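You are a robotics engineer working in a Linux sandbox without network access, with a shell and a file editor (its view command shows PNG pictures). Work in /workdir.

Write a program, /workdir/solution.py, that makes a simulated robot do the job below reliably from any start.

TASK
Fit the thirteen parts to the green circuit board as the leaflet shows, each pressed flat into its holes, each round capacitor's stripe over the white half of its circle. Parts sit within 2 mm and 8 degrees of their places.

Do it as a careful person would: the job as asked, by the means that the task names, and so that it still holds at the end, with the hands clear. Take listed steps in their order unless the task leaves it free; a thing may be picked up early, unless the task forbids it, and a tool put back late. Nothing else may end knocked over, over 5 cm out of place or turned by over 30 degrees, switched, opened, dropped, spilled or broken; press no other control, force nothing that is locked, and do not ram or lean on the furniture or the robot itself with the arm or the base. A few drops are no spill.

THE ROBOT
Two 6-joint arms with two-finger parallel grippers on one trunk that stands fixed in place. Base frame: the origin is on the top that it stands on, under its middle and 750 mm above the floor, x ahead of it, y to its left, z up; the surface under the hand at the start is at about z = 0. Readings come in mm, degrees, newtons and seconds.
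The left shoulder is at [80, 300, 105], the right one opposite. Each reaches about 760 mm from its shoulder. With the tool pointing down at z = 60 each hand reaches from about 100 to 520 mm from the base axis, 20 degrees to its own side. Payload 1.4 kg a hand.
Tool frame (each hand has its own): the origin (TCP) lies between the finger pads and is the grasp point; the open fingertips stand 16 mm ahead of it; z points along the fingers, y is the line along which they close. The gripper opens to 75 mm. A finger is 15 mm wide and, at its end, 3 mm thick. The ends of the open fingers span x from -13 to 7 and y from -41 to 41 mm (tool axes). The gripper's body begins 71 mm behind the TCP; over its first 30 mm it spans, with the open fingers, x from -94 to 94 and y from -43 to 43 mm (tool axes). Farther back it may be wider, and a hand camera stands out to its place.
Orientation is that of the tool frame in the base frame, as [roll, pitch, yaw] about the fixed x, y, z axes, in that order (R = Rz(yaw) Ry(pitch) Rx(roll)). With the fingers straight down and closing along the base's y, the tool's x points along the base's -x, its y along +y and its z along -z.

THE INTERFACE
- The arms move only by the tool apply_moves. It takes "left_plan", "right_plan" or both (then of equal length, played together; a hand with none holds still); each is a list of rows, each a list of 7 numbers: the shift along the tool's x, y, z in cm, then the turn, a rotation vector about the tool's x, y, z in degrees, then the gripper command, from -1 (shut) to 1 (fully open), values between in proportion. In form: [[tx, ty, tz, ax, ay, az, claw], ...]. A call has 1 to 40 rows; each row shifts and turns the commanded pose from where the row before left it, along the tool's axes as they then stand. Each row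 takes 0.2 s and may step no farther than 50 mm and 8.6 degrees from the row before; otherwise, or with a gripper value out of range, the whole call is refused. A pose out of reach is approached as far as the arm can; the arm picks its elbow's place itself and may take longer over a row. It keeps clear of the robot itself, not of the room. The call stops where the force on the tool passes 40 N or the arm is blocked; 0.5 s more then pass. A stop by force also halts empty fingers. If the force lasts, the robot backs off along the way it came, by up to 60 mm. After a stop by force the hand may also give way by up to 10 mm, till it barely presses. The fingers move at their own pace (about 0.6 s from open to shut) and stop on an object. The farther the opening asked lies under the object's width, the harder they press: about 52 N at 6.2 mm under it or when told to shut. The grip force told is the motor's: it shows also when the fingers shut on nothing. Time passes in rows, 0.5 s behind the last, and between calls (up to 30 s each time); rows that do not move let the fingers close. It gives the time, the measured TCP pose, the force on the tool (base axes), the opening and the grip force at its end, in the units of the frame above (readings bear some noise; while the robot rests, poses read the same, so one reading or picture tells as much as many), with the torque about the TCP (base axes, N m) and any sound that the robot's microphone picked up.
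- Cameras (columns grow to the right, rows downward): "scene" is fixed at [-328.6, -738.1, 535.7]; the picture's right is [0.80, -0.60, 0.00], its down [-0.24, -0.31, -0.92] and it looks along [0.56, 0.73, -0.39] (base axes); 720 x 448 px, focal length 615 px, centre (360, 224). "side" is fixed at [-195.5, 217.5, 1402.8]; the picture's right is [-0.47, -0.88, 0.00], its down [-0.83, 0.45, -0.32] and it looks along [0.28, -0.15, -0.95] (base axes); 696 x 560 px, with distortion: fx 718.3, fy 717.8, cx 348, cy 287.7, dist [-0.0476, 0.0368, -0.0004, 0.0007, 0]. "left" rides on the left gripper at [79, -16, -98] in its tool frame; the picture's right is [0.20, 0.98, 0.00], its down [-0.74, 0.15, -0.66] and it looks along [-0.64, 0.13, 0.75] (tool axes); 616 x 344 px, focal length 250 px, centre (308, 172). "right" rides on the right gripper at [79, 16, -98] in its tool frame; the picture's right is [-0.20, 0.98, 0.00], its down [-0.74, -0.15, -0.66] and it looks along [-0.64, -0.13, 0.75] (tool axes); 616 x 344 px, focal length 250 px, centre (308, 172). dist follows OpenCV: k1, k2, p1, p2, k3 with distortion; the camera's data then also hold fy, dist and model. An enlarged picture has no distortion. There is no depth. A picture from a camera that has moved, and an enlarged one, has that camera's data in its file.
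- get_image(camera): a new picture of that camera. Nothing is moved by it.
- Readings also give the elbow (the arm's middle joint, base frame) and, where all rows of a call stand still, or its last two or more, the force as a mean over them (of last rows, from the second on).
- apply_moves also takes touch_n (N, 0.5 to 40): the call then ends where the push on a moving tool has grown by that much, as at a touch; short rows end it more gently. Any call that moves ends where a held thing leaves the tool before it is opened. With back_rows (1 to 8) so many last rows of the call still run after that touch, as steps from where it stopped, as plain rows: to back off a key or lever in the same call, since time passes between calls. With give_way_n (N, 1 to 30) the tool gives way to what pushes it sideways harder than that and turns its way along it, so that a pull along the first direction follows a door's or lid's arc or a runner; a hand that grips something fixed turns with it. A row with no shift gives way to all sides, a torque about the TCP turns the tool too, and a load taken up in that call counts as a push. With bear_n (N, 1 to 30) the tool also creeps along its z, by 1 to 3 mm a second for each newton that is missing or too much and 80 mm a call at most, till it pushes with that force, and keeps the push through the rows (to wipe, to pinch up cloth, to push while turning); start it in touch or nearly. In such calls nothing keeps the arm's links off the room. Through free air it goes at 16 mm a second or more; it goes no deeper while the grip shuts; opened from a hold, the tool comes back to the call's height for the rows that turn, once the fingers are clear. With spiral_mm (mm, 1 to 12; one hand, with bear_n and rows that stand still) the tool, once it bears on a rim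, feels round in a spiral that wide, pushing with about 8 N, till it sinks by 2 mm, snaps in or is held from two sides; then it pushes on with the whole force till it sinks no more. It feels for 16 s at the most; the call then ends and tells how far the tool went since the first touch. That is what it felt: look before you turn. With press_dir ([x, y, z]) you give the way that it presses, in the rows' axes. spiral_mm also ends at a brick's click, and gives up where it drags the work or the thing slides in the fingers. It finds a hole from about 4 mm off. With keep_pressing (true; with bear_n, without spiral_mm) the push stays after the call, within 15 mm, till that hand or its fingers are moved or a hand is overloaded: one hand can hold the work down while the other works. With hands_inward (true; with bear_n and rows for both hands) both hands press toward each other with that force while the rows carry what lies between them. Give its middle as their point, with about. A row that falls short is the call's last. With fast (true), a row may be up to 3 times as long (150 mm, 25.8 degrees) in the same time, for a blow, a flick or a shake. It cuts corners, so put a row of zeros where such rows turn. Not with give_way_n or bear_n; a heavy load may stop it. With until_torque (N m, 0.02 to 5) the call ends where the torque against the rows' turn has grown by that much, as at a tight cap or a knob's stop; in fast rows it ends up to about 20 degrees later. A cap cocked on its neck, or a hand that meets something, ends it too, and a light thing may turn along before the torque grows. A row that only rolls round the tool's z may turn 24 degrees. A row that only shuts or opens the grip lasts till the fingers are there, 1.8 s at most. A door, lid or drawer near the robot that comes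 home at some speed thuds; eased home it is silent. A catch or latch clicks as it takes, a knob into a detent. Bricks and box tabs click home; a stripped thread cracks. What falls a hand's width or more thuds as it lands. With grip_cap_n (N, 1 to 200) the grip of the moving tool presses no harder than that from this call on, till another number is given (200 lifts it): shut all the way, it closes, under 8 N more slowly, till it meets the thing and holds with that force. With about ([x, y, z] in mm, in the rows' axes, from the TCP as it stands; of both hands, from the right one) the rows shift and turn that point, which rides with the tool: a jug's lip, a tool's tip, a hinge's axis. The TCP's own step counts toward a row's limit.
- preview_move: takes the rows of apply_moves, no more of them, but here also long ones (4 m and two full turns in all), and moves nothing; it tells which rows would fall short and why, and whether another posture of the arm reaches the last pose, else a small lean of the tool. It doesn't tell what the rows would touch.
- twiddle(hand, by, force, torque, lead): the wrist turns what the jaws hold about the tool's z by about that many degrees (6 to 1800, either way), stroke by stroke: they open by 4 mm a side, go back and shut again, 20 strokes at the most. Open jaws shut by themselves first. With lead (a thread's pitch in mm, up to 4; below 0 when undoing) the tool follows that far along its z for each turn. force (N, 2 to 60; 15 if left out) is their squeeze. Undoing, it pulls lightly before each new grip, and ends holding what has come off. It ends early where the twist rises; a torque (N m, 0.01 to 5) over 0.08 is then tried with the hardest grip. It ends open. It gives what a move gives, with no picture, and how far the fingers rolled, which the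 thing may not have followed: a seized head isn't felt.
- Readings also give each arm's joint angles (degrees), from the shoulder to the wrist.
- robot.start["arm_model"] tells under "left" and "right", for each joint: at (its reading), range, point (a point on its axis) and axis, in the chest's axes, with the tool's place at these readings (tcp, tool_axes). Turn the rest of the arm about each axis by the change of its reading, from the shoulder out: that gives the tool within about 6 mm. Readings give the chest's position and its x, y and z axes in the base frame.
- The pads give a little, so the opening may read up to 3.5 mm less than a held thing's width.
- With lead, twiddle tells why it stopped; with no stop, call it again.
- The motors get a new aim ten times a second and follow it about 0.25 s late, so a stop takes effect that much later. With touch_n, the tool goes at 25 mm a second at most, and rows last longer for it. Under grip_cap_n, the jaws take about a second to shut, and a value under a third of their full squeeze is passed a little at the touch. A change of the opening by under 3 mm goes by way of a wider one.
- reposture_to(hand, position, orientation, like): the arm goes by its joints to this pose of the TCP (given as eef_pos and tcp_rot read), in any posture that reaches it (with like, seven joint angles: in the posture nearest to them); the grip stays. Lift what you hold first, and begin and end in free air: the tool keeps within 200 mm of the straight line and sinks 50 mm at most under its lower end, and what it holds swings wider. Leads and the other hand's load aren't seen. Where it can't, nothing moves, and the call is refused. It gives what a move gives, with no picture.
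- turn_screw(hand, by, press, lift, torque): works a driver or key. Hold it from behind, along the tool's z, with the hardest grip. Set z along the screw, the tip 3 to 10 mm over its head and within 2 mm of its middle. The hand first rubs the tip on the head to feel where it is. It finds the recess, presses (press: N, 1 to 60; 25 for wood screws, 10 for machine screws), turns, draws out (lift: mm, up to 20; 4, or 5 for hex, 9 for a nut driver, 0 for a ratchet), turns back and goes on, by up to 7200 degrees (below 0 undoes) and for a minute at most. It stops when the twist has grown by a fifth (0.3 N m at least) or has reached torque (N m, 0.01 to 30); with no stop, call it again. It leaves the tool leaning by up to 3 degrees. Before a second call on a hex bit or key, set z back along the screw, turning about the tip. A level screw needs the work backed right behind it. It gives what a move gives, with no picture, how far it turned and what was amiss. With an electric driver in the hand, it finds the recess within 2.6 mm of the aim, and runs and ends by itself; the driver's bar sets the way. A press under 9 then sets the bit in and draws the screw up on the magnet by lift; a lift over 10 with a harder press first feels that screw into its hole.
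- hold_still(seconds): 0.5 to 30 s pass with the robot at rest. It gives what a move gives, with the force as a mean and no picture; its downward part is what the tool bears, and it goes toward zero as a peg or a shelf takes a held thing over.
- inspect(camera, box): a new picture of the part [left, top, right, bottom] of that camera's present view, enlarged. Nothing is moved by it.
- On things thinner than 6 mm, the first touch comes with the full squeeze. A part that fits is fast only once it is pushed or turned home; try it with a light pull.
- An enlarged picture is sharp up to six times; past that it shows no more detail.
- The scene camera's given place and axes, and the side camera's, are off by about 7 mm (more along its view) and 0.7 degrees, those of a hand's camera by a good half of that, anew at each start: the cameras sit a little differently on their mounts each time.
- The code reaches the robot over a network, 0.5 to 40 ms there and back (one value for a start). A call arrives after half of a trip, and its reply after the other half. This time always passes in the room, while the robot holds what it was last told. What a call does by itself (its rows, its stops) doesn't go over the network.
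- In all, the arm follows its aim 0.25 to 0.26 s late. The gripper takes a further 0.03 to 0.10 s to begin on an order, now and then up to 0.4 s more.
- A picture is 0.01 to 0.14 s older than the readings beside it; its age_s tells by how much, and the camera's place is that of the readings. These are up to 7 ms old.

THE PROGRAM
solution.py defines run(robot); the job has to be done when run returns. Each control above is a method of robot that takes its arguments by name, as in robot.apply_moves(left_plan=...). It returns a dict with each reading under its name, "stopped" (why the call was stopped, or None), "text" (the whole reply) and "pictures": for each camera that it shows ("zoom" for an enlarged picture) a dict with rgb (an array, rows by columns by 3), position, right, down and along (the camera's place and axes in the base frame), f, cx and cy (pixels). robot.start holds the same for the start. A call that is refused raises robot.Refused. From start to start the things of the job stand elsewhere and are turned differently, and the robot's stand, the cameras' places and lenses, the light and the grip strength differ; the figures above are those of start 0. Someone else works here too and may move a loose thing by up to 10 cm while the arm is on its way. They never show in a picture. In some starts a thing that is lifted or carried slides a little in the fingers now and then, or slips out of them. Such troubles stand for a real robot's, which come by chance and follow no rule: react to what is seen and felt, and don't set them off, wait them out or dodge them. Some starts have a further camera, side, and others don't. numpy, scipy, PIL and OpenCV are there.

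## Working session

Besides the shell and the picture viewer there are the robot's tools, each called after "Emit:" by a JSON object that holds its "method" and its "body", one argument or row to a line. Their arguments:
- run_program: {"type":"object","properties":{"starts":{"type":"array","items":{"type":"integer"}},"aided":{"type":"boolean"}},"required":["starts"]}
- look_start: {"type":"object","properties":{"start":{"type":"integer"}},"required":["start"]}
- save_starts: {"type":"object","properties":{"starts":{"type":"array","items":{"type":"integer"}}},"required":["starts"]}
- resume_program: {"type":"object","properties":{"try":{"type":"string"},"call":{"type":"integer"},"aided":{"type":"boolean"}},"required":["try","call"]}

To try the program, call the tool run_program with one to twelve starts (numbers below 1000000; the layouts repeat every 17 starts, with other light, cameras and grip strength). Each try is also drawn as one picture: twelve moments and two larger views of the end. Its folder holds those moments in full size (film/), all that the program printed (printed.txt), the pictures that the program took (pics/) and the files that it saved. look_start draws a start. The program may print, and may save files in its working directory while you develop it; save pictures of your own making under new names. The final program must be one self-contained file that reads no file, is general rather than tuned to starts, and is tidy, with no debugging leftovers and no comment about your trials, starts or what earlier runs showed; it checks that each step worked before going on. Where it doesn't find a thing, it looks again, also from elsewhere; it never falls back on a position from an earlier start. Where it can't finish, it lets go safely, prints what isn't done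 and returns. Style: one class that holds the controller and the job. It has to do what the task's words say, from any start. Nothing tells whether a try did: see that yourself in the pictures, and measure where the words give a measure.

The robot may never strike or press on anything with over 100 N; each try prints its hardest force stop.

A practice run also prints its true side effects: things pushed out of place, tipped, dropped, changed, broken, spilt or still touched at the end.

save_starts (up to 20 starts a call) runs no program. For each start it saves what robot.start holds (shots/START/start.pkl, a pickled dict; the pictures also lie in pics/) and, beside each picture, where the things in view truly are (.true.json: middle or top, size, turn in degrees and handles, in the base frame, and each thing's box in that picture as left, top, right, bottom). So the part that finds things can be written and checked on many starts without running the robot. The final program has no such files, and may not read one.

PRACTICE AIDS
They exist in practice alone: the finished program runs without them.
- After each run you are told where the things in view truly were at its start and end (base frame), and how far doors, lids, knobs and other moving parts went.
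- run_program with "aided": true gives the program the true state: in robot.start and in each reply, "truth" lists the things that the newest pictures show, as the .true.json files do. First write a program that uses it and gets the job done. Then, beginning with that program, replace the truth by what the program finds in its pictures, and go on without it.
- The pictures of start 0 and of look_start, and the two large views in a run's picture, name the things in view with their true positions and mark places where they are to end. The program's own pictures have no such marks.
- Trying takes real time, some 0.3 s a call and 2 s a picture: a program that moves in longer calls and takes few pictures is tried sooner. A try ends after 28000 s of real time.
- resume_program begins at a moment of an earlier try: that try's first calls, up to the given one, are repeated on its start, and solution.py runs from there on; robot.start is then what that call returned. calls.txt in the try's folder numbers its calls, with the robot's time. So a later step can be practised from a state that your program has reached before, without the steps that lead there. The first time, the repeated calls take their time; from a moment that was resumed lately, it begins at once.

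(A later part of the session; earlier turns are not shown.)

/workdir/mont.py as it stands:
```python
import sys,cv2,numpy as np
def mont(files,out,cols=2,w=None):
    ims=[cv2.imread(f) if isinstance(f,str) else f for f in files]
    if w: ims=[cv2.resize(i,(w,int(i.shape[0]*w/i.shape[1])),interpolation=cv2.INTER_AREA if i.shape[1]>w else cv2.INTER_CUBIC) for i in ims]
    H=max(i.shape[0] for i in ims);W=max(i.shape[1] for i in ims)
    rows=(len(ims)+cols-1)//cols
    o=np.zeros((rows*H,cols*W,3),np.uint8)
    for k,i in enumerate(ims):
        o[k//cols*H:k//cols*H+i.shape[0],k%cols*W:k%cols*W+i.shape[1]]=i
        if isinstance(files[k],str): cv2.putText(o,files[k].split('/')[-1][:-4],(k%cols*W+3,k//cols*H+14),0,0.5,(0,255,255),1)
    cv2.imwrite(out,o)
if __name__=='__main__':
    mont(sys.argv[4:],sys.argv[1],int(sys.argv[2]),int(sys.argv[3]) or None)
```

```bash
cd /workdir && cat x_ins.py dev.py build.py; grep -v '^ \|^$' runs/012_start0/log.txt | cut -c1-220 | head -150
```

```text
import pickle
np.set_printoptions(precision=2,suppress=True,linewidth=200)
TN={'black mains inlet':'inlet','yellow film capacitor':'film capacitor','blue varistor':'varistor','mains choke':'choke','large black capacitor':'large capacitor','yellow transformer':'transformer','green terminal block':'terminal','copper rod coil':'coil','small green capacitor':'small capacitor','silver heat sink':'silver heat sink','black heat sink':'black heat sink'}
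def slim(v): return Record(**{k:x for k,x in vars(v).items() if k not in('tones',)})
class Dev(BoardFitter):
    def __init__(s,robot):
        super().__init__(robot);s.views=[];s.tag=None;s.log=open('log.txt','w');s.moves=[]
    def say(s,*a): print(*a,file=s.log,flush=True)
    def look(s,hand,*a,**k):
        v=super().look(hand,*a,**k);v.tag=s.tag
        if s.tag:s.views.append(v)
        return v
    def setup(s):
        s.withdraw();s.find_board()
        for h in HANDS:
            s.calibrate(h);v=s.look(h);px=v.rgb[::4,::4].reshape(-1,3)+3.;c=px/px.mean(1,keepdims=True);s.white[h]=np.median(c[np.ptp(c,axis=1)<.35],0)
        s.say('board',s.board[:3,3],rotvec(s.board),len(s.sightings),s.reply['time_s'])
        s.unexplored=[block(shift(385,0,0)@turn(0,18,0),(0,300),2000,(0,290))]
        s.fixed+=[block(s.board,123,64,(-22,0)),block(s.board,(-330,-155),(-90,102),(-22,-8)),block(s.board,(155,330),(-90,102),(-22,-8))]
    def examine(s,hand,kind,at,floor):
        q,e=s.viewpoints(hand,corners(14,14,10)+at,140,230,(40,85),6000);d=unit(e-at);i=np.argmin(np.abs(q-s.true_joints(hand)).max(1));vs=[]
        s.travel(hand,q[i]);vs.append(s.look(hand,at,2*kind.model.radius+40))
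        i=np.argmin(np.abs(q-q[i]).max(1)/60+np.abs(d@d[i]-.7)*5);s.travel(hand,q[i]);vs.append(s.look(hand,at,2*kind.model.radius+40))
        for v in vs:v.doubt=.8
        maps=[cue_maps(v,at,kind.model.radius+20) for v in vs];return find_pose(kind,vs,maps,rough_poses(kind,maps,at,floor,s.rng,6,4000)[0])
    def in_hand(s,hand,part,view=None):
        m=part.kind.model;T=s.tool(hand)@part.grip;v=view or s.look(hand,carry(T,[m.middle])[0],2.5*m.radius)
        T=v.tool@squared(part.kind,part.grip);f=refine(m,T,[v],WIDE+FINE,(T,doubts(v.tool,(2,.4,2),(1,4,6 if part.kind.round else 1))));part.grip=inv(v.tool)@f.pose;return f
    def measure(s,hand,part,slot):
        v=s.look(hand,carry(s.tool(hand)@part.grip,[[0,0,8]])[0],80);f=s.in_hand(hand,part,v)
        v.screens=v.screens+[(p.pose if p is not part else f.pose,p.kind.model.body) for p in s.parts if p.fitted or p is part]
        b=refine(s.print_model,s.board,[v],WIDE+FINE,(s.board,doubts(s.board,(2,2,2),(.2,.2,.3))));v.screens=v.screens[:1];v.part=f.pose;v.board=b.pose
        return inv(b.pose@slot)@f.pose,b,f
def run(robot):
    c=Dev(robot);c.setup()
    for t in robot.start['truth']:
        name=TN.get(t['name'])
        if name not in('choke','transformer','large capacitor','inlet'):continue
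        try:
            kind=c.kinds[name];at=np.array(t['centre'],float);hand='left' if at[1]>-60 else 'right';c.rest(OTHER[hand]);c.tag=('examine',name)
            f=c.examine(hand,kind,at,14 if t['foot_top_z'][0]>8 else 0);c.say(name,'found',carry(f.pose,[kind.model.middle])[0]-at,f.support,f.lead,'tilt',np.degrees(np.arccos(f.pose[2,2])))
            part=Record(kind=kind,pose=f.pose,block=None,grip=None,fitted=False);slot=shift(*[s_[1:] for s_ in STEPS if s_[0]==name][0],0)
            G=grasps(kind,np.arange(0,360,15 if kind.round else 90),[-20,-10,0,10,20],[0],[11]);w=grasp_width(kind,G);T=f.pose@G
            def cost(T,w):
                q,room=c.solve(hand,T);return shortfall(room,3,15)+shortfall(skin_gaps(T,w,c.blocks()),.5,4)+shortfall(gaps(place_balls(T,hand_balls(hand)),c.blocks()),3,15)
            cs=np.array([cost(c.board@slot@S@G,w+5) for S in kind.symmetries]);tot=cost(T,w+12)+cs.min(0)+(1+G[:,2,2])*5;k=np.argmin(tot)
            if not np.isfinite(tot[k]):c.say('no grasp');continue
            slot=slot@kind.symmetries[cs[:,k].argmin()];G=G[k];w=w[k];T=T[k];c.width[hand]=w+12
            H=c.hover_for(hand,T,-T[:3,2]*28);c.travel(hand,c.solve(hand,H)[0]);c.say('hover err',untwist(inv(H)@c.tool(hand)));c.tag=('hover',name)
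            v=c.look(hand,at,2.6*kind.model.radius);g=refine(kind.model,f.pose,[v],WIDE+FINE,(f.pose,doubts(np.eye(4),(2,2,1),(2,2,2))));c.say('hover fit',untwist(inv(f.pose)@g.pose),g.support);T=g.pose@G
            miss=c.glide(hand,T);c.say('land err',untwist(inv(T)@c.tool(hand)),miss)
            c.set_fingers(hand,0);c.say('grip',c.opening(hand),w,c.reply[hand+'_gripper_force']);part.grip=inv(c.tool(hand))@g.pose;c.held[hand]=part;c.parts.append(part)
            c.glide(hand,shift(0,0,35)@c.tool(hand),10);c.tag=('held',name);g0=part.grip;f=c.in_hand(hand,part);c.say('in hand',untwist(inv(g0)@part.grip),f.support,np.sqrt(np.diag(f.spread)))
            goal=lambda z,d=(0,0):c.board@slot@shift(*d,z)@inv(part.grip)
            c.travel(hand,c.solve(hand,goal(45))[0]);c.tag=('peck',name);fix=np.eye(4);bias=np.zeros(6);T=goal(2.);H=c.hover_for(hand,T,UP*11)
            for i in range(14):
                c.glide(hand,H,8);d=c.rng.normal(size=2)*.5*(i>3);T=fix@goal(2.,d)
                if i==0:
                    E,b,f=c.measure(hand,part,slot);fix=b.pose@inv(c.board);c.say('board fix',untwist(inv(c.board)@b.pose),b.support,b.length);T=fix@goal(2.,d)
                miss=c.glide(hand,T,4,bias);E,b,f=c.measure(hand,part,slot);tips=carry(E,kind.tips)-kind.tips*[1,1,0]
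                c.say(i,'want',d,'tips',tips.mean(0),'rot',rotvec(E),'kin',untwist(inv(fix@goal(4.7))@c.tool(hand))[:3]*[1,1,-1],'F',c.reply[hand+'_wrist_force'],'miss',miss,'sup %.2f %.2f'%(b.support,f.support))
                if i<4:
                    want=c.solve(hand,shift(0,0,(c.tool(hand)@inv(T))[2,3]*0+c.tool(hand)[2,3]-T[2,3])@T)[0];bias=bias+.7*(want-c.true_joints(hand))
            for i,off in enumerate(((1.5,0),(-1,1.5),(0,-2.5))):
                c.glide(hand,H,8);c.glide(hand,fix@goal(4.,off),4,bias);E,b,f=c.measure(hand,part,slot);c.say('before spiral',untwist(E));t0=c.reply['time_s']
                c.wait(hand,2,bear_n=6,spiral_mm=4);c.say(c.reply['text'][:700]);E,b,f=c.measure(hand,part,slot);c.say('after spiral',untwist(E),c.reply['time_s']-t0,'grip',untwist(inv(g0)@part.grip),'q-aim',c.joints(hand)-c.aimed_joints(hand))
                if E[2,3]<3:break
                up=shift(0,0,40);c.play(hand,blend(c.aim[hand],up@c.aim[hand],[.3,.6,1]));c.say('lifted',c.joints(hand)-c.aimed_joints(hand))
                A=c.reading(hand);c.reply=robot.reposture_to(hand=hand,position=A[:3,3].tolist(),orientation=c.reply[hand+'_tcp_rot']);c.aim[hand]=A
            for n in(12,20,28):
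                c.wait(hand,4,bear_n=n);c.say(n,c.reply['text'][:500] if n==12 else (c.reply['stopped'],c.reply[hand+'_wrist_force'],[(k,c.reply[k]) for k in c.reply if 'sound' in k or 'heard' in k]));E,b,f=c.measure(hand,part,slot);c.say('pressed',untwist(E),'q-aim',c.joints(hand)-c.aimed_joints(hand))
            c.set_fingers(hand,w+6);c.say('released',c.joints(hand)-c.aimed_joints(hand));c.held[hand]=None;part.pose=c.board@slot;part.fitted=True;part.block=part_block(kind,part.pose)
            c.play(hand,blend(c.aim[hand],shift(0,0,60)@c.aim[hand],[.2,.4,.6,.8,1]));c.say('lifted',c.joints(hand)-c.aimed_joints(hand))
            A=c.reading(hand);t0=c.reply['time_s'];c.reply=robot.reposture_to(hand=hand,position=A[:3,3].tolist(),orientation=c.reply[hand+'_tcp_rot']);c.aim[hand]=A;c.say('reposture',c.reply['time_s']-t0,untwist(inv(A)@c.reading(hand)),c.opening(hand));c.width[hand]=OPEN;c.wait(hand)
        except Exception as e:
            import traceback;c.say(traceback.format_exc());break
    pickle.dump([slim(v) for v in c.views],open('views.pkl','wb'))
import glob,pickle,sys,os
_s=''.join(open(_f).read() for _f in sorted(glob.glob('/workdir/src/[a-z]_*.py')));open('/workdir/tmp/all.py','w').write(_s);exec(compile(_s,'/workdir/tmp/all.py','exec'))
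np.set_printoptions(precision=2,suppress=True,linewidth=200)
from mont import mont
LONG=dict(trafo='transformer',small='small capacitor',large='large capacitor',silver='silver heat sink',black='black heat sink',film='film capacitor')
def mkview(p,C,doubt=1.5): return Record(rgb=p['rgb'],f=p['f'],centre=np.array([p['cx'],p['cy']])-.5,camera=C,doubt=doubt,screens=[],tones=None)
def overlay(model,T,view,slide=(0,0),S=340,pad=1.08,draw=True):
    ctr=carry(T,[model.middle])[0]+view.camera[:3,:2]@np.array(slide,float);C=view.camera;al=unit(ctr-C[:3,3]);r=unit(np.cross(al,UP+[.01,0,0]));R=np.stack([r,np.cross(al,r),al],1)
    f=S/2/(model.radius*pad)*np.linalg.norm(ctr-C[:3,3]);v=Record(camera=pose(R,C[:3,3]),f=f,centre=np.array([S/2-.5]*2))
    g=np.stack(np.meshgrid(np.arange(S),np.arange(S)),-1);rays=np.dstack([(g-v.centre)/f,np.ones((S,S))])@R.T
    im=sample(view.rgb,project(view,C[:3,3]+rays*100)[0]);im=(255*(im[:,:,::-1]/255.)**.7).astype(np.uint8).copy()
    if draw:
        p,a,w=seen_edges(model,carry(inv(T),[C[:3,3]])[0]);p=carry(T,p)+C[:3,:2]@np.array(slide,float);ok=unscreened(view,p)
        for u,ww in zip(project(v,p[ok])[0],w[ok]): cv2.circle(im,tuple(np.round(u*16).astype(int).tolist()),11,(0,0,255) if ww>.45 else (255,0,255),-1,cv2.LINE_AA,4)
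    return im

def fake(k=0,board_y=None):
    class R: start=pickle.load(open(f'/workdir/shots/{k}/start.pkl','rb'))
    c=BoardFitter(R);c.reply=dict(c.reply)
    for h in HANDS:put(c,h,REST)
    if board_y is not None:c.board=pose(rot([0,0,-90]),[275,board_y,22])
    return c
def put(c,h,q):
    T=forward(h,c.motor_joints(h,q));c.reply[h+'_eef_pos']=T[:3,3];c.reply[h+'_tcp_rot']=Rotation.from_matrix(T[:3,:3]).as_euler('xyz',degrees=True);c.aim[h]=T
import glob,sys
s=''.join(open(f).read() for f in sorted(glob.glob('/workdir/src/[a-z]_*.py')))
for f in sys.argv[1:]: s+='\n\n'+open(f).read()
open('/workdir/solution.py','w').write(s);compile(s,'solution.py','exec');print(s.count('\n'),'lines')
board [277.34 -70.4   21.87] [ -0.    -0.   -90.03] 41 137.0
inlet found [ 1.15  0.35 -1.42] 0.6706580039819982 15.717578517623082 tilt 20.262421196010212
hover err [ 1.31  0.48  1.5   0.07  0.46 -0.47]
hover fit [ 1.92  0.98 -0.37  0.34 -1.09  0.15] 0.7312649621823414
land err [1.36 0.17 0.94 0.   0.54 0.01] [ 0.04 -0.36  0.03 -0.17  0.01  0.05]
grip 23.0 24.0 52.0
in hand [-0.18  0.5  -0.41 -0.19  1.91  0.19] 0.7253788428491114 [0.12 0.22 0.25 0.28 0.45 0.46]
board fix [-0.88 -0.47 -0.17 -0.07  0.15 -0.02] 0.8331512335791307 307.51255644300176
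0 want [-0. -0.] tips [-1.85 -2.85 -2.72] rot [-0.67  0.37 -0.25] kin [ 0.32 -2.38 -3.12] F [1.7, -5.2, 1.5] miss [-0.14 -0.38  0.24 -0.55  0.28  0.02] sup 0.83 0.60
1 want [-0. -0.] tips [-0.72 -0.64 -3.32] rot [ 0.17  0.12 -0.23] kin [-0.6  -0.54 -3.69] F [2.3, -4.6, 1.2] miss [-0.06 -0.04 -0.05 -0.01 -0.05 -0.02] sup 0.83 0.62
2 want [-0. -0.] tips [-0.72 -0.23 -3.39] rot [0.25 0.09 0.01] kin [-0.45 -0.03 -3.71] F [1.0, -4.3, -0.2] miss [ 0.01 -0.02 -0.18  0.26 -0.12 -0.25] sup 0.83 0.64
3 want [-0.  0.] tips [-2.35 -0.3  -3.06] rot [-0.24  0.57 -0.08] kin [ 0.97  0.36 -3.44] F [1.9, -3.9, 1.2] miss [ 0.25  0.14 -0.4   0.31  0.19  0.13] sup 0.84 0.61
4 want [ 0.13 -0.16] tips [ 1.23  0.06 -5.09] rot [-0.11 -0.27 -0.37] kin [-2.37  0.62 -5.52] F [2.3, -3.9, -0.2] miss [-0.03 -0.56  0.17  0.39 -0.03  0.07] sup 0.85 0.60
5 want [0.14 0.01] tips [ 0.1  -1.15 -2.98] rot [ 0.12  0.34 -0.2 ] kin [-1.43 -0.92 -3.48] F [2.0, -4.0, 1.0] miss [-0.15 -0.29  0.22 -0.11  0.01 -0.08] sup 0.84 0.60
6 want [0.42 0.22] tips [ 1.2   0.13 -4.93] rot [-0.38  0.23 -0.28] kin [-2.63  0.7  -5.06] F [2.5, -4.9, 0.0] miss [-0.01 -0.63  0.34  0.18  0.07  0.18] sup 0.85 0.61
7 want [0.92 0.8 ] tips [ 1.13  0.21 -4.55] rot [-0.01  0.33 -0.21] kin [-2.6   0.31 -4.57] F [1.4, -3.1, 0.4] miss [-0.17 -0.61  0.36 -0.07 -0.1  -0.18] sup 0.84 0.59
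8 want [-0.78  0.01] tips [-0.9  -1.15 -2.91] rot [ 0.22  0.87 -0.02] kin [-0.86 -1.02 -3.26] F [2.2, -3.9, 2.5] miss [-0.24 -0.3   0.33 -0.19 -0.14 -0.26] sup 0.83 0.60
9 want [-0.36  0.57] tips [ 1.35  0.12 -5.67] rot [-0.19 -0.35 -0.57] kin [-2.54  0.5  -5.79] F [1.7, -4.3, -0.4] miss [-0.14 -0.52  0.12  0.41  0.03  0.06] sup 0.84 0.60
10 want [ 0.32 -0.56] tips [-0.88 -2.17 -2.9 ] rot [0.22 0.92 0.08] kin [-0.71 -2.15 -3.27] F [1.9, -3.8, 1.6] miss [-0.25 -0.06 -0.15  0.04 -0.17 -0.29] sup 0.83 0.60
11 want [ 0.95 -0.28] tips [ 1.17 -0.1  -3.8 ] rot [-0.14  0.1  -0.57] kin [-2.61  0.34 -3.93] F [1.3, -3.6, 0.1] miss [-0.1  -0.58  0.47 -0.05 -0.22 -0.  ] sup 0.84 0.61
12 want [0.34 0.18] tips [ 1.03 -2.2  -2.96] rot [ 0.26  0.17 -0.28] kin [-2.27 -2.15 -2.93] F [2.4, -4.7, 2.1] miss [-0.36 -0.25  0.29 -0.22  0.03 -0.22] sup 0.84 0.61
13 want [-0.06  0.34] tips [ 1.23  0.04 -4.76] rot [-0.04  0.15 -0.5 ] kin [-2.79  0.24 -4.91] F [1.4, -4.1, 0.8] miss [-0.26 -0.33 -0.03  0.57 -0.25 -0.11] sup 0.85 0.61
before spiral [ 2.05 -0.12  1.49  0.3   0.27 -0.36]
time_s: 207.8
left_eef_pos: [249.5, 26.0, 40.7]
left_tcp_rot: [-179.2, -6.5, 90.3]
left_wrist_force: [-0.3, 1.1, -2.4]
left_mean force: [0.19, -1.83, 4.38]
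left_torque: [0.42, 0.22, 0.07]
left_gripper_width: 23.0
left_gripper_force: 52.2
left_joint angles: [60.3, 29.6, 0.0, 87.9, 68.6, 92.5, -29.2]
left_elbow: [135.0, 169.0, 334.9]
right_eef_pos: [205.7, -401.3, 193.3]
right_tcp_rot: [178.9, 26.0, 144.9]
right_wrist_force: [-0.3, 0.2, 0.4]
right_mean force: [0.32, -0.4, 0.61]
right_torque: [-0.01, 0.01, -0.05]
right_gripper_width: 75.0
right_gripper_force: 0.0
right_joint angles: [-36.0, -32.0, 0.0, 112.5, 73.5, 88.5, -0.8]
right_elbow: [-37.1, -229.0, 328.8]
left joints allow a turn about t
after spiral [ 0.55  0.01 -1.63 -0.37  0.83 -0.22] 3.700000000000017 grip [-0.5   0.4  -0.4  -0.36  4.2   0.16] q-aim [-0.02  1.25  0.85 -0.72 -0.06  0.11]
12 time_s: 209.2
left_eef_pos: [249.8, 25.4, 39.9]
left_tcp_rot: [-179.4, -6.2, 90.4]
left_wrist_force: [2.2, -6.0, 11.8]
left_mean force: [1.02, -2.72, 5.52]
left_torque: [0.32, 0.47, 0.12]
left_gripper_width: 23.0
left_gripper_force: 51.7
left_joint angles: [60.3, 29.5, 0.0, 88.2, 68.0, 92.5, -29.2]
left_elbow: [134.1, 170.0, 335.1]
right_eef_pos: [205.7, -401.3, 193.3]
right_tcp_rot: [178.9, 26.0, 144.9]
right_wrist_force: [1.2, 0.1, -0.7]
right_mean force: [0.08, 0.27, 0.03]
right_torque: [-0.0
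pressed [ 0.57  0.02 -1.65  0.1   0.57 -0.16] q-aim [-0.02  1.1   1.16 -1.25 -0.04  0.2 ]
20 (None, [2.3, -5.8, 15.9], [])
pressed [ 0.63  0.07 -1.74  0.01  0.57 -0.09] q-aim [-0.03  0.74  1.75 -1.92 -0.06  0.16]
28 (None, [1.4, -6.7, 22.8], [])
pressed [ 0.69  0.16 -1.82  0.29  0.69 -0.15] q-aim [ 0.01 -0.09  3.27 -3.2  -0.03  0.07]
released [ 0.01 -0.31  2.79 -2.73 -0.04 -0.04]
lifted [ -0.     1.43  11.31 -11.88   0.02   0.01]
reposture 0.700000000000017 [ 1.57 -1.3  -0.52  0.29  0.5   0.09] 29.9
choke found [ 3.55 -0.21 -3.62] 0.5805733784633567 262.3795950434198 tilt 0.1562978184145093
hover err [-1.35 -1.28  1.19  0.07 -0.4  -0.08]
hover fit [ 0.79 -0.6   1.2   0.   -0.09 -0.03] 0.6926483400917898
land err [-1.11 -0.46  1.69  0.2  -0.36  0.06] [-0.02 -0.2  -0.12  0.08  0.29  0.04]
grip 17.2 18.0 51.7
in hand [ 0.99 -0.51  0.22 -0.3   0.22 -0.98] 0.7447695225287523 [0.04 0.15 0.23 0.25 0.19 0.2 ]
board fix [ 0.15  0.08 -0.01 -0.   -0.07 -0.03] 0.8459334809530539 439.51639252023267
0 want [0. 0.] tips [-3.54 -3.86 -2.78] rot [-0.62  1.13  0.13] kin [ 3.12 -3.58 -2.88] F [2.2, -3.6, 1.1] miss [-0.2   0.04 -0.28 -0.67  0.02 -0.33] sup 0.85 0.57
1 want [-0.  0.] tips [-1.06 -0.75 -2.6 ] rot [ 0.24 -0.19  0.04] kin [ 1.47 -1.03 -2.64] F [2.1, -4.3, 1.7] miss [-0.09 -0.   -0.08 -0.22 -0.16  0.09] sup 0.86 0.58
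2 want [-0. -0.] tips [-2.09  0.74 -1.26] rot [0.12 2.28 0.36] kin [ 1.29  0.59 -1.26] F [3.0, -3.9, 0.8] miss [ 0.07 -0.03  0.05  0.   -0.21  0.03] sup 0.86 0.56
3 want [-0.  0.] tips [-3.19 -1.39 -0.83] rot [-0.63  1.39 -0.19] kin [ 3.08 -1.31 -0.75] F [1.4, -3.6, 2.2] miss [ 0.16  0.04  0.18 -0.79  0.22 -0.04] sup 0.86 0.55
4 want [ 0.73 -1.5 ] tips [ 4.3  -0.13 -2.42] rot [-0.2  -2.73 -0.57] kin [-2.53 -0.41 -2.3 ] F [2.1, -3.4, 1.3] miss [-0.01 -0.21  0.75 -0.42 -0.11  0.19] sup 0.85 0.52
5 want [0.12 0.03] tips [ 2.31  0.79 -3.64] rot [ 1.1   0.67 -0.12] kin [-2.2   0.06 -4.01] F [1.9, -4.9, 1.1] miss [-0.06 -0.56  0.71 -0.26  0.06  0.05] sup 0.86 0.58
6 want [-0.18 -0.32] tips [ 2.01  0.87 -3.4 ] rot [ 0.34 -0.51 -0.34] kin [-1.41  0.95 -3.4 ] F [1.7, -3.8, 0.9] miss [ 0.12 -0.02 -0.09  0.71  0.26  0.35] sup 0.85 0.59
7 want [-0.13  0.81] tips [ 2.08  1.14 -3.26] rot [ 0.15 -0.76 -0.14] kin [-1.35  0.95 -3.16] F [0.5, -3.2, 0.4] miss [ 0.    0.11 -0.19  0.62  0.21  0.15] sup 0.85 0.58
8 want [ 0.02 -0.16] tips [ 2.13  0.74 -3.47] rot [ 0.02  0.19 -0.27] kin [-1.88  0.59 -3.5 ] F [1.8, -3.3, 1.2] miss [ 0.03 -0.41  0.52  0.04  0.16  0.2 ] sup 0.86 0.57
9 want [-0.79  0.4 ] tips [ 2.46  1.47 -3.  ] rot [ 0.06 -0.75 -0.38] kin [-1.51  1.62 -2.96] F [1.8, -4.4, 1.4] miss [ 0.12 -0.11  0.23  0.45  0.34  0.31] sup 0.86 0.58
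10 want [ 0.17 -0.67] tips [ 2.53  0.84 -3.18] rot [ 0.17 -0.5  -0.37] kin [-2.03  0.73 -3.21] F [2.0, -3.9, 1.9] miss [ 0.12 -0.19  0.24  0.41  0.24  0.37] sup 0.86 0.57
11 want [-0.98 -0.61] tips [ 2.2   0.21 -3.2 ] rot [-0.3  -0.49 -0.61] kin [-1.55  0.09 -3.21] F [2.7, -4.2, 1.7] miss [-0.06 -0.22  0.28  0.45  0.1   0.27] sup 0.86 0.53
12 want [-0.61 -0.34] tips [ 1.91 -0.01 -3.4 ] rot [-0.08 -0.78 -0.07] kin [-1.18 -0.29 -3.75] F [1.0, -4.7, 0.6] miss [-0.1  -0.45  0.45  0.11  0.06  0.11] sup 0.86 0.55
13 want [0.88 0.56] tips [ 4.6   1.77 -2.96] rot [ 1.15 -0.63  0.04] kin [-3.88  1.03 -2.95] F [2.3, -4.2, 1.2] miss [-0.03  0.03  0.1   0.57  0.22  0.15] sup 0.85 0.57
before spiral [ 3.92  1.26  1.71 -0.12 -0.02 -0.32]
time_s: 298.3
left_eef_pos: [250.4, -16.3, 50.0]
left_tcp_rot: [-179.3, 3.6, 91.8]
left_wrist_force: [0.6, 0.4, 9.0]
left_mean force: [-0.34, 0.38, 6.78]
left_torque: [0.11, 0.07, 0.02]
left_gripper_width: 17.0
left_gripper_force: 51.6
left_joint angles: [61.0, 28.8, 0.0, 84.9, 63.4, 87.7, -27.1]
left_elbow: [131.1, 171.1, 336.1]
right_eef_pos: [205.7, -401.4, 193.2]
right_tcp_rot: [178.9, 26.0, 144.9]
right_wrist_force: [-0.2, 0.3, 0.4]
right_mean force: [-0.01, 0.04, 0.05]
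right_torque: [-0.01, -0.03, 0.03]
right_gripper_width: 75.0
right_gripper_force: 0.1
right_joint angles: [-36.0, -32.0, 0.0, 112.5, 73.5, 88.5, -0.9]
right_elbow: [-37.1, -229.0, 328.8]
left joints allow a turn about th
after spiral [ 5.21  2.51  1.31  0.49 -1.93  1.48] 17.80000000000001 grip [ 1.36 -0.41 -0.4  -0.05  0.27 -0.28] q-aim [ 0.23 -0.06  1.98 -1.72  0.31  0.38]
12 time_s: 299.7
left_eef_pos: [250.4, -16.4, 49.7]
left_tcp_rot: [-179.3, 3.6, 91.8]
left_wrist_force: [0.9, -0.2, 11.2]
left_mean force: [1.03, -0.64, 10.67]
left_torque: [0.13, 0.11, 0.03]
left_gripper_width: 17.0
left_gripper_force: 51.9
left_joint angles: [61.0, 28.9, 0.0, 84.9, 63.3, 87.7, -27.1]
left_elbow: [131.1, 171.1, 336.1]
right_eef_pos: [205.7, -401.4, 193.2]
right_tcp_rot: [178.9, 26.0, 144.9]
right_wrist_force: [0.6, -0.4, 0.0]
right_mean force: [-0.07, -0.23, 0.07]
right_torque: [0
pressed [ 5.26  2.54  1.31  0.66 -2.23  1.58] q-aim [ 0.23 -0.03  2.   -1.78  0.31  0.38]
20 (None, [0.6, -0.6, 18.2], [])
pressed [ 5.3   2.49  1.24  1.09 -2.36  1.16] q-aim [ 0.45 -0.34  2.65 -2.43  0.72  0.5 ]
28 (None, [-0.6, -1.2, 22.7], [])
pressed [ 5.15  2.5   1.54  1.61 -2.91  1.08] q-aim [ 0.56 -0.93  3.6  -3.33  0.89  0.54]
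released [ 0.42 -1.1   3.25 -2.86  1.2   0.4 ]
lifted [  0.54   0.41  17.08 -18.64   1.19   0.43]
reposture 0.6999999999999886 [ 0.28  0.41 -0.12  0.    0.    0.  ] 24.2
large capacitor found [ 1.63 -0.01  0.8 ] 0.6589594884312237 70.32243126968763 tilt 0.3322204074306023
hover err [ 0.17 -0.71  1.32  0.14  0.18 -0.17]
hover fit [ 0.16 -0.12 -0.44  0.05  0.03 -0.05] 0.7730572986343166
land err [ 0.97  0.47  1.45  0.04  0.34 -0.15] [ 0.09 -0.26 -0.07  0.06 -0.14 -0.03]
grip 23.5 25.0 51.7
in hand [ 0.63 -0.04 -0.63  0.15 -0.19  0.28] 0.8135435109867352 [0.03 0.11 0.19 0.16 0.12 0.32]
board fix [ 0.19  0.04  0.14  0.1   0.09 -0.11] 0.8283643219413459 355.872161568807
0 want [ 0. -0.] tips [-4.28 -0.88 -0.56] rot [ 0.16  1.12 -0.09] kin [-0.19 -4.12 -1.1 ] F [0.5, -3.6, 3.2] miss [-0.1   0.08  0.19 -1.13 -0.37 -0.11] sup 0.86 0.75
1 want [ 0. -0.] tips [-1.44 -1.51 -0.68] rot [-0.02  0.14 -0.17] kin [-1.3  -1.87 -0.82] F [0.8, -4.3, 2.7] miss [-0.09  0.3  -0.02 -0.43  0.08 -0.05] sup 0.87 0.75
2 want [-0. -0.] tips [ 0.17 -0.03 -3.74] rot [-0.48  0.32 -0.02] kin [ 0.33  0.06 -4.17] F [1.3, -4.1, 1.5] miss [ 0.22 -0.53  0.54 -0.41  0.43  0.16] sup 0.87 0.75
3 want [-0.  0.] tips [-2.22 -1.18 -0.52] rot [ 0.1   0.15 -0.11] kin [-0.59 -2.8  -0.71] F [0.1, -3.5, 3.0] miss [-0.06  0.5  -0.33 -0.22 -0.09 -0.26] sup 0.87 0.75
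4 want [-0.2   0.53] tips [-0.01  0.01 -4.76] rot [-0.08 -0.13  1.02] kin [ 0.14 -0.35 -4.83] F [0.4, -4.9, 1.7] miss [-0.13 -0.21 -0.19  0.38 -0.18 -0.62] sup 0.86 0.75
5 want [-0.21  0.46] tips [-0.73  1.34 -2.6 ] rot [ 1.43 -0.19 -1.74] kin [ 0.45 -1.48 -3.12] F [1.1, -3.7, 2.0] miss [-0.09  0.   -0.4   0.27 -0.11 -0.05] sup 0.88 0.65
6 want [0.02 0.25] tips [-1.31  1.93 -3.31] rot [1.47 1.22 0.15] kin [ 1.44 -0.41 -3.63] F [-0.5, -4.5, 2.4] miss [ 0.01 -0.21 -0.07  0.25 -0.25 -0.66] sup 0.88 0.68
7 want [-0.6   0.44] tips [ 2.23 -1.23 -0.4 ] rot [-1.47 -2.35  1.2 ] kin [-0.53  0.15 -0.65] F [0.2, -3.9, 3.5] miss [-0.18  0.4   0.05  0.11 -0.39 -0.18] sup 0.84 0.73
8 want [-0.51  0.45] tips [ 0.19 -0.08 -3.9 ] rot [-0.22  0.59 -0.18] kin [-0.27  0.58 -4.26] F [1.3, -4.2, 0.9] miss [-0.04 -0.35  0.23  0.03  0.13  0.1 ] sup 0.87 0.74
9 want [-0.25 -0.08] tips [-1.29  1.7  -3.39] rot [ 1.34  1.39 -0.43] kin [ 0.6  -0.39 -3.76] F [0.7, -4.2, 1.8] miss [-0.09 -0.32 -0.1   0.43 -0.08 -0.94] sup 0.88 0.66
```

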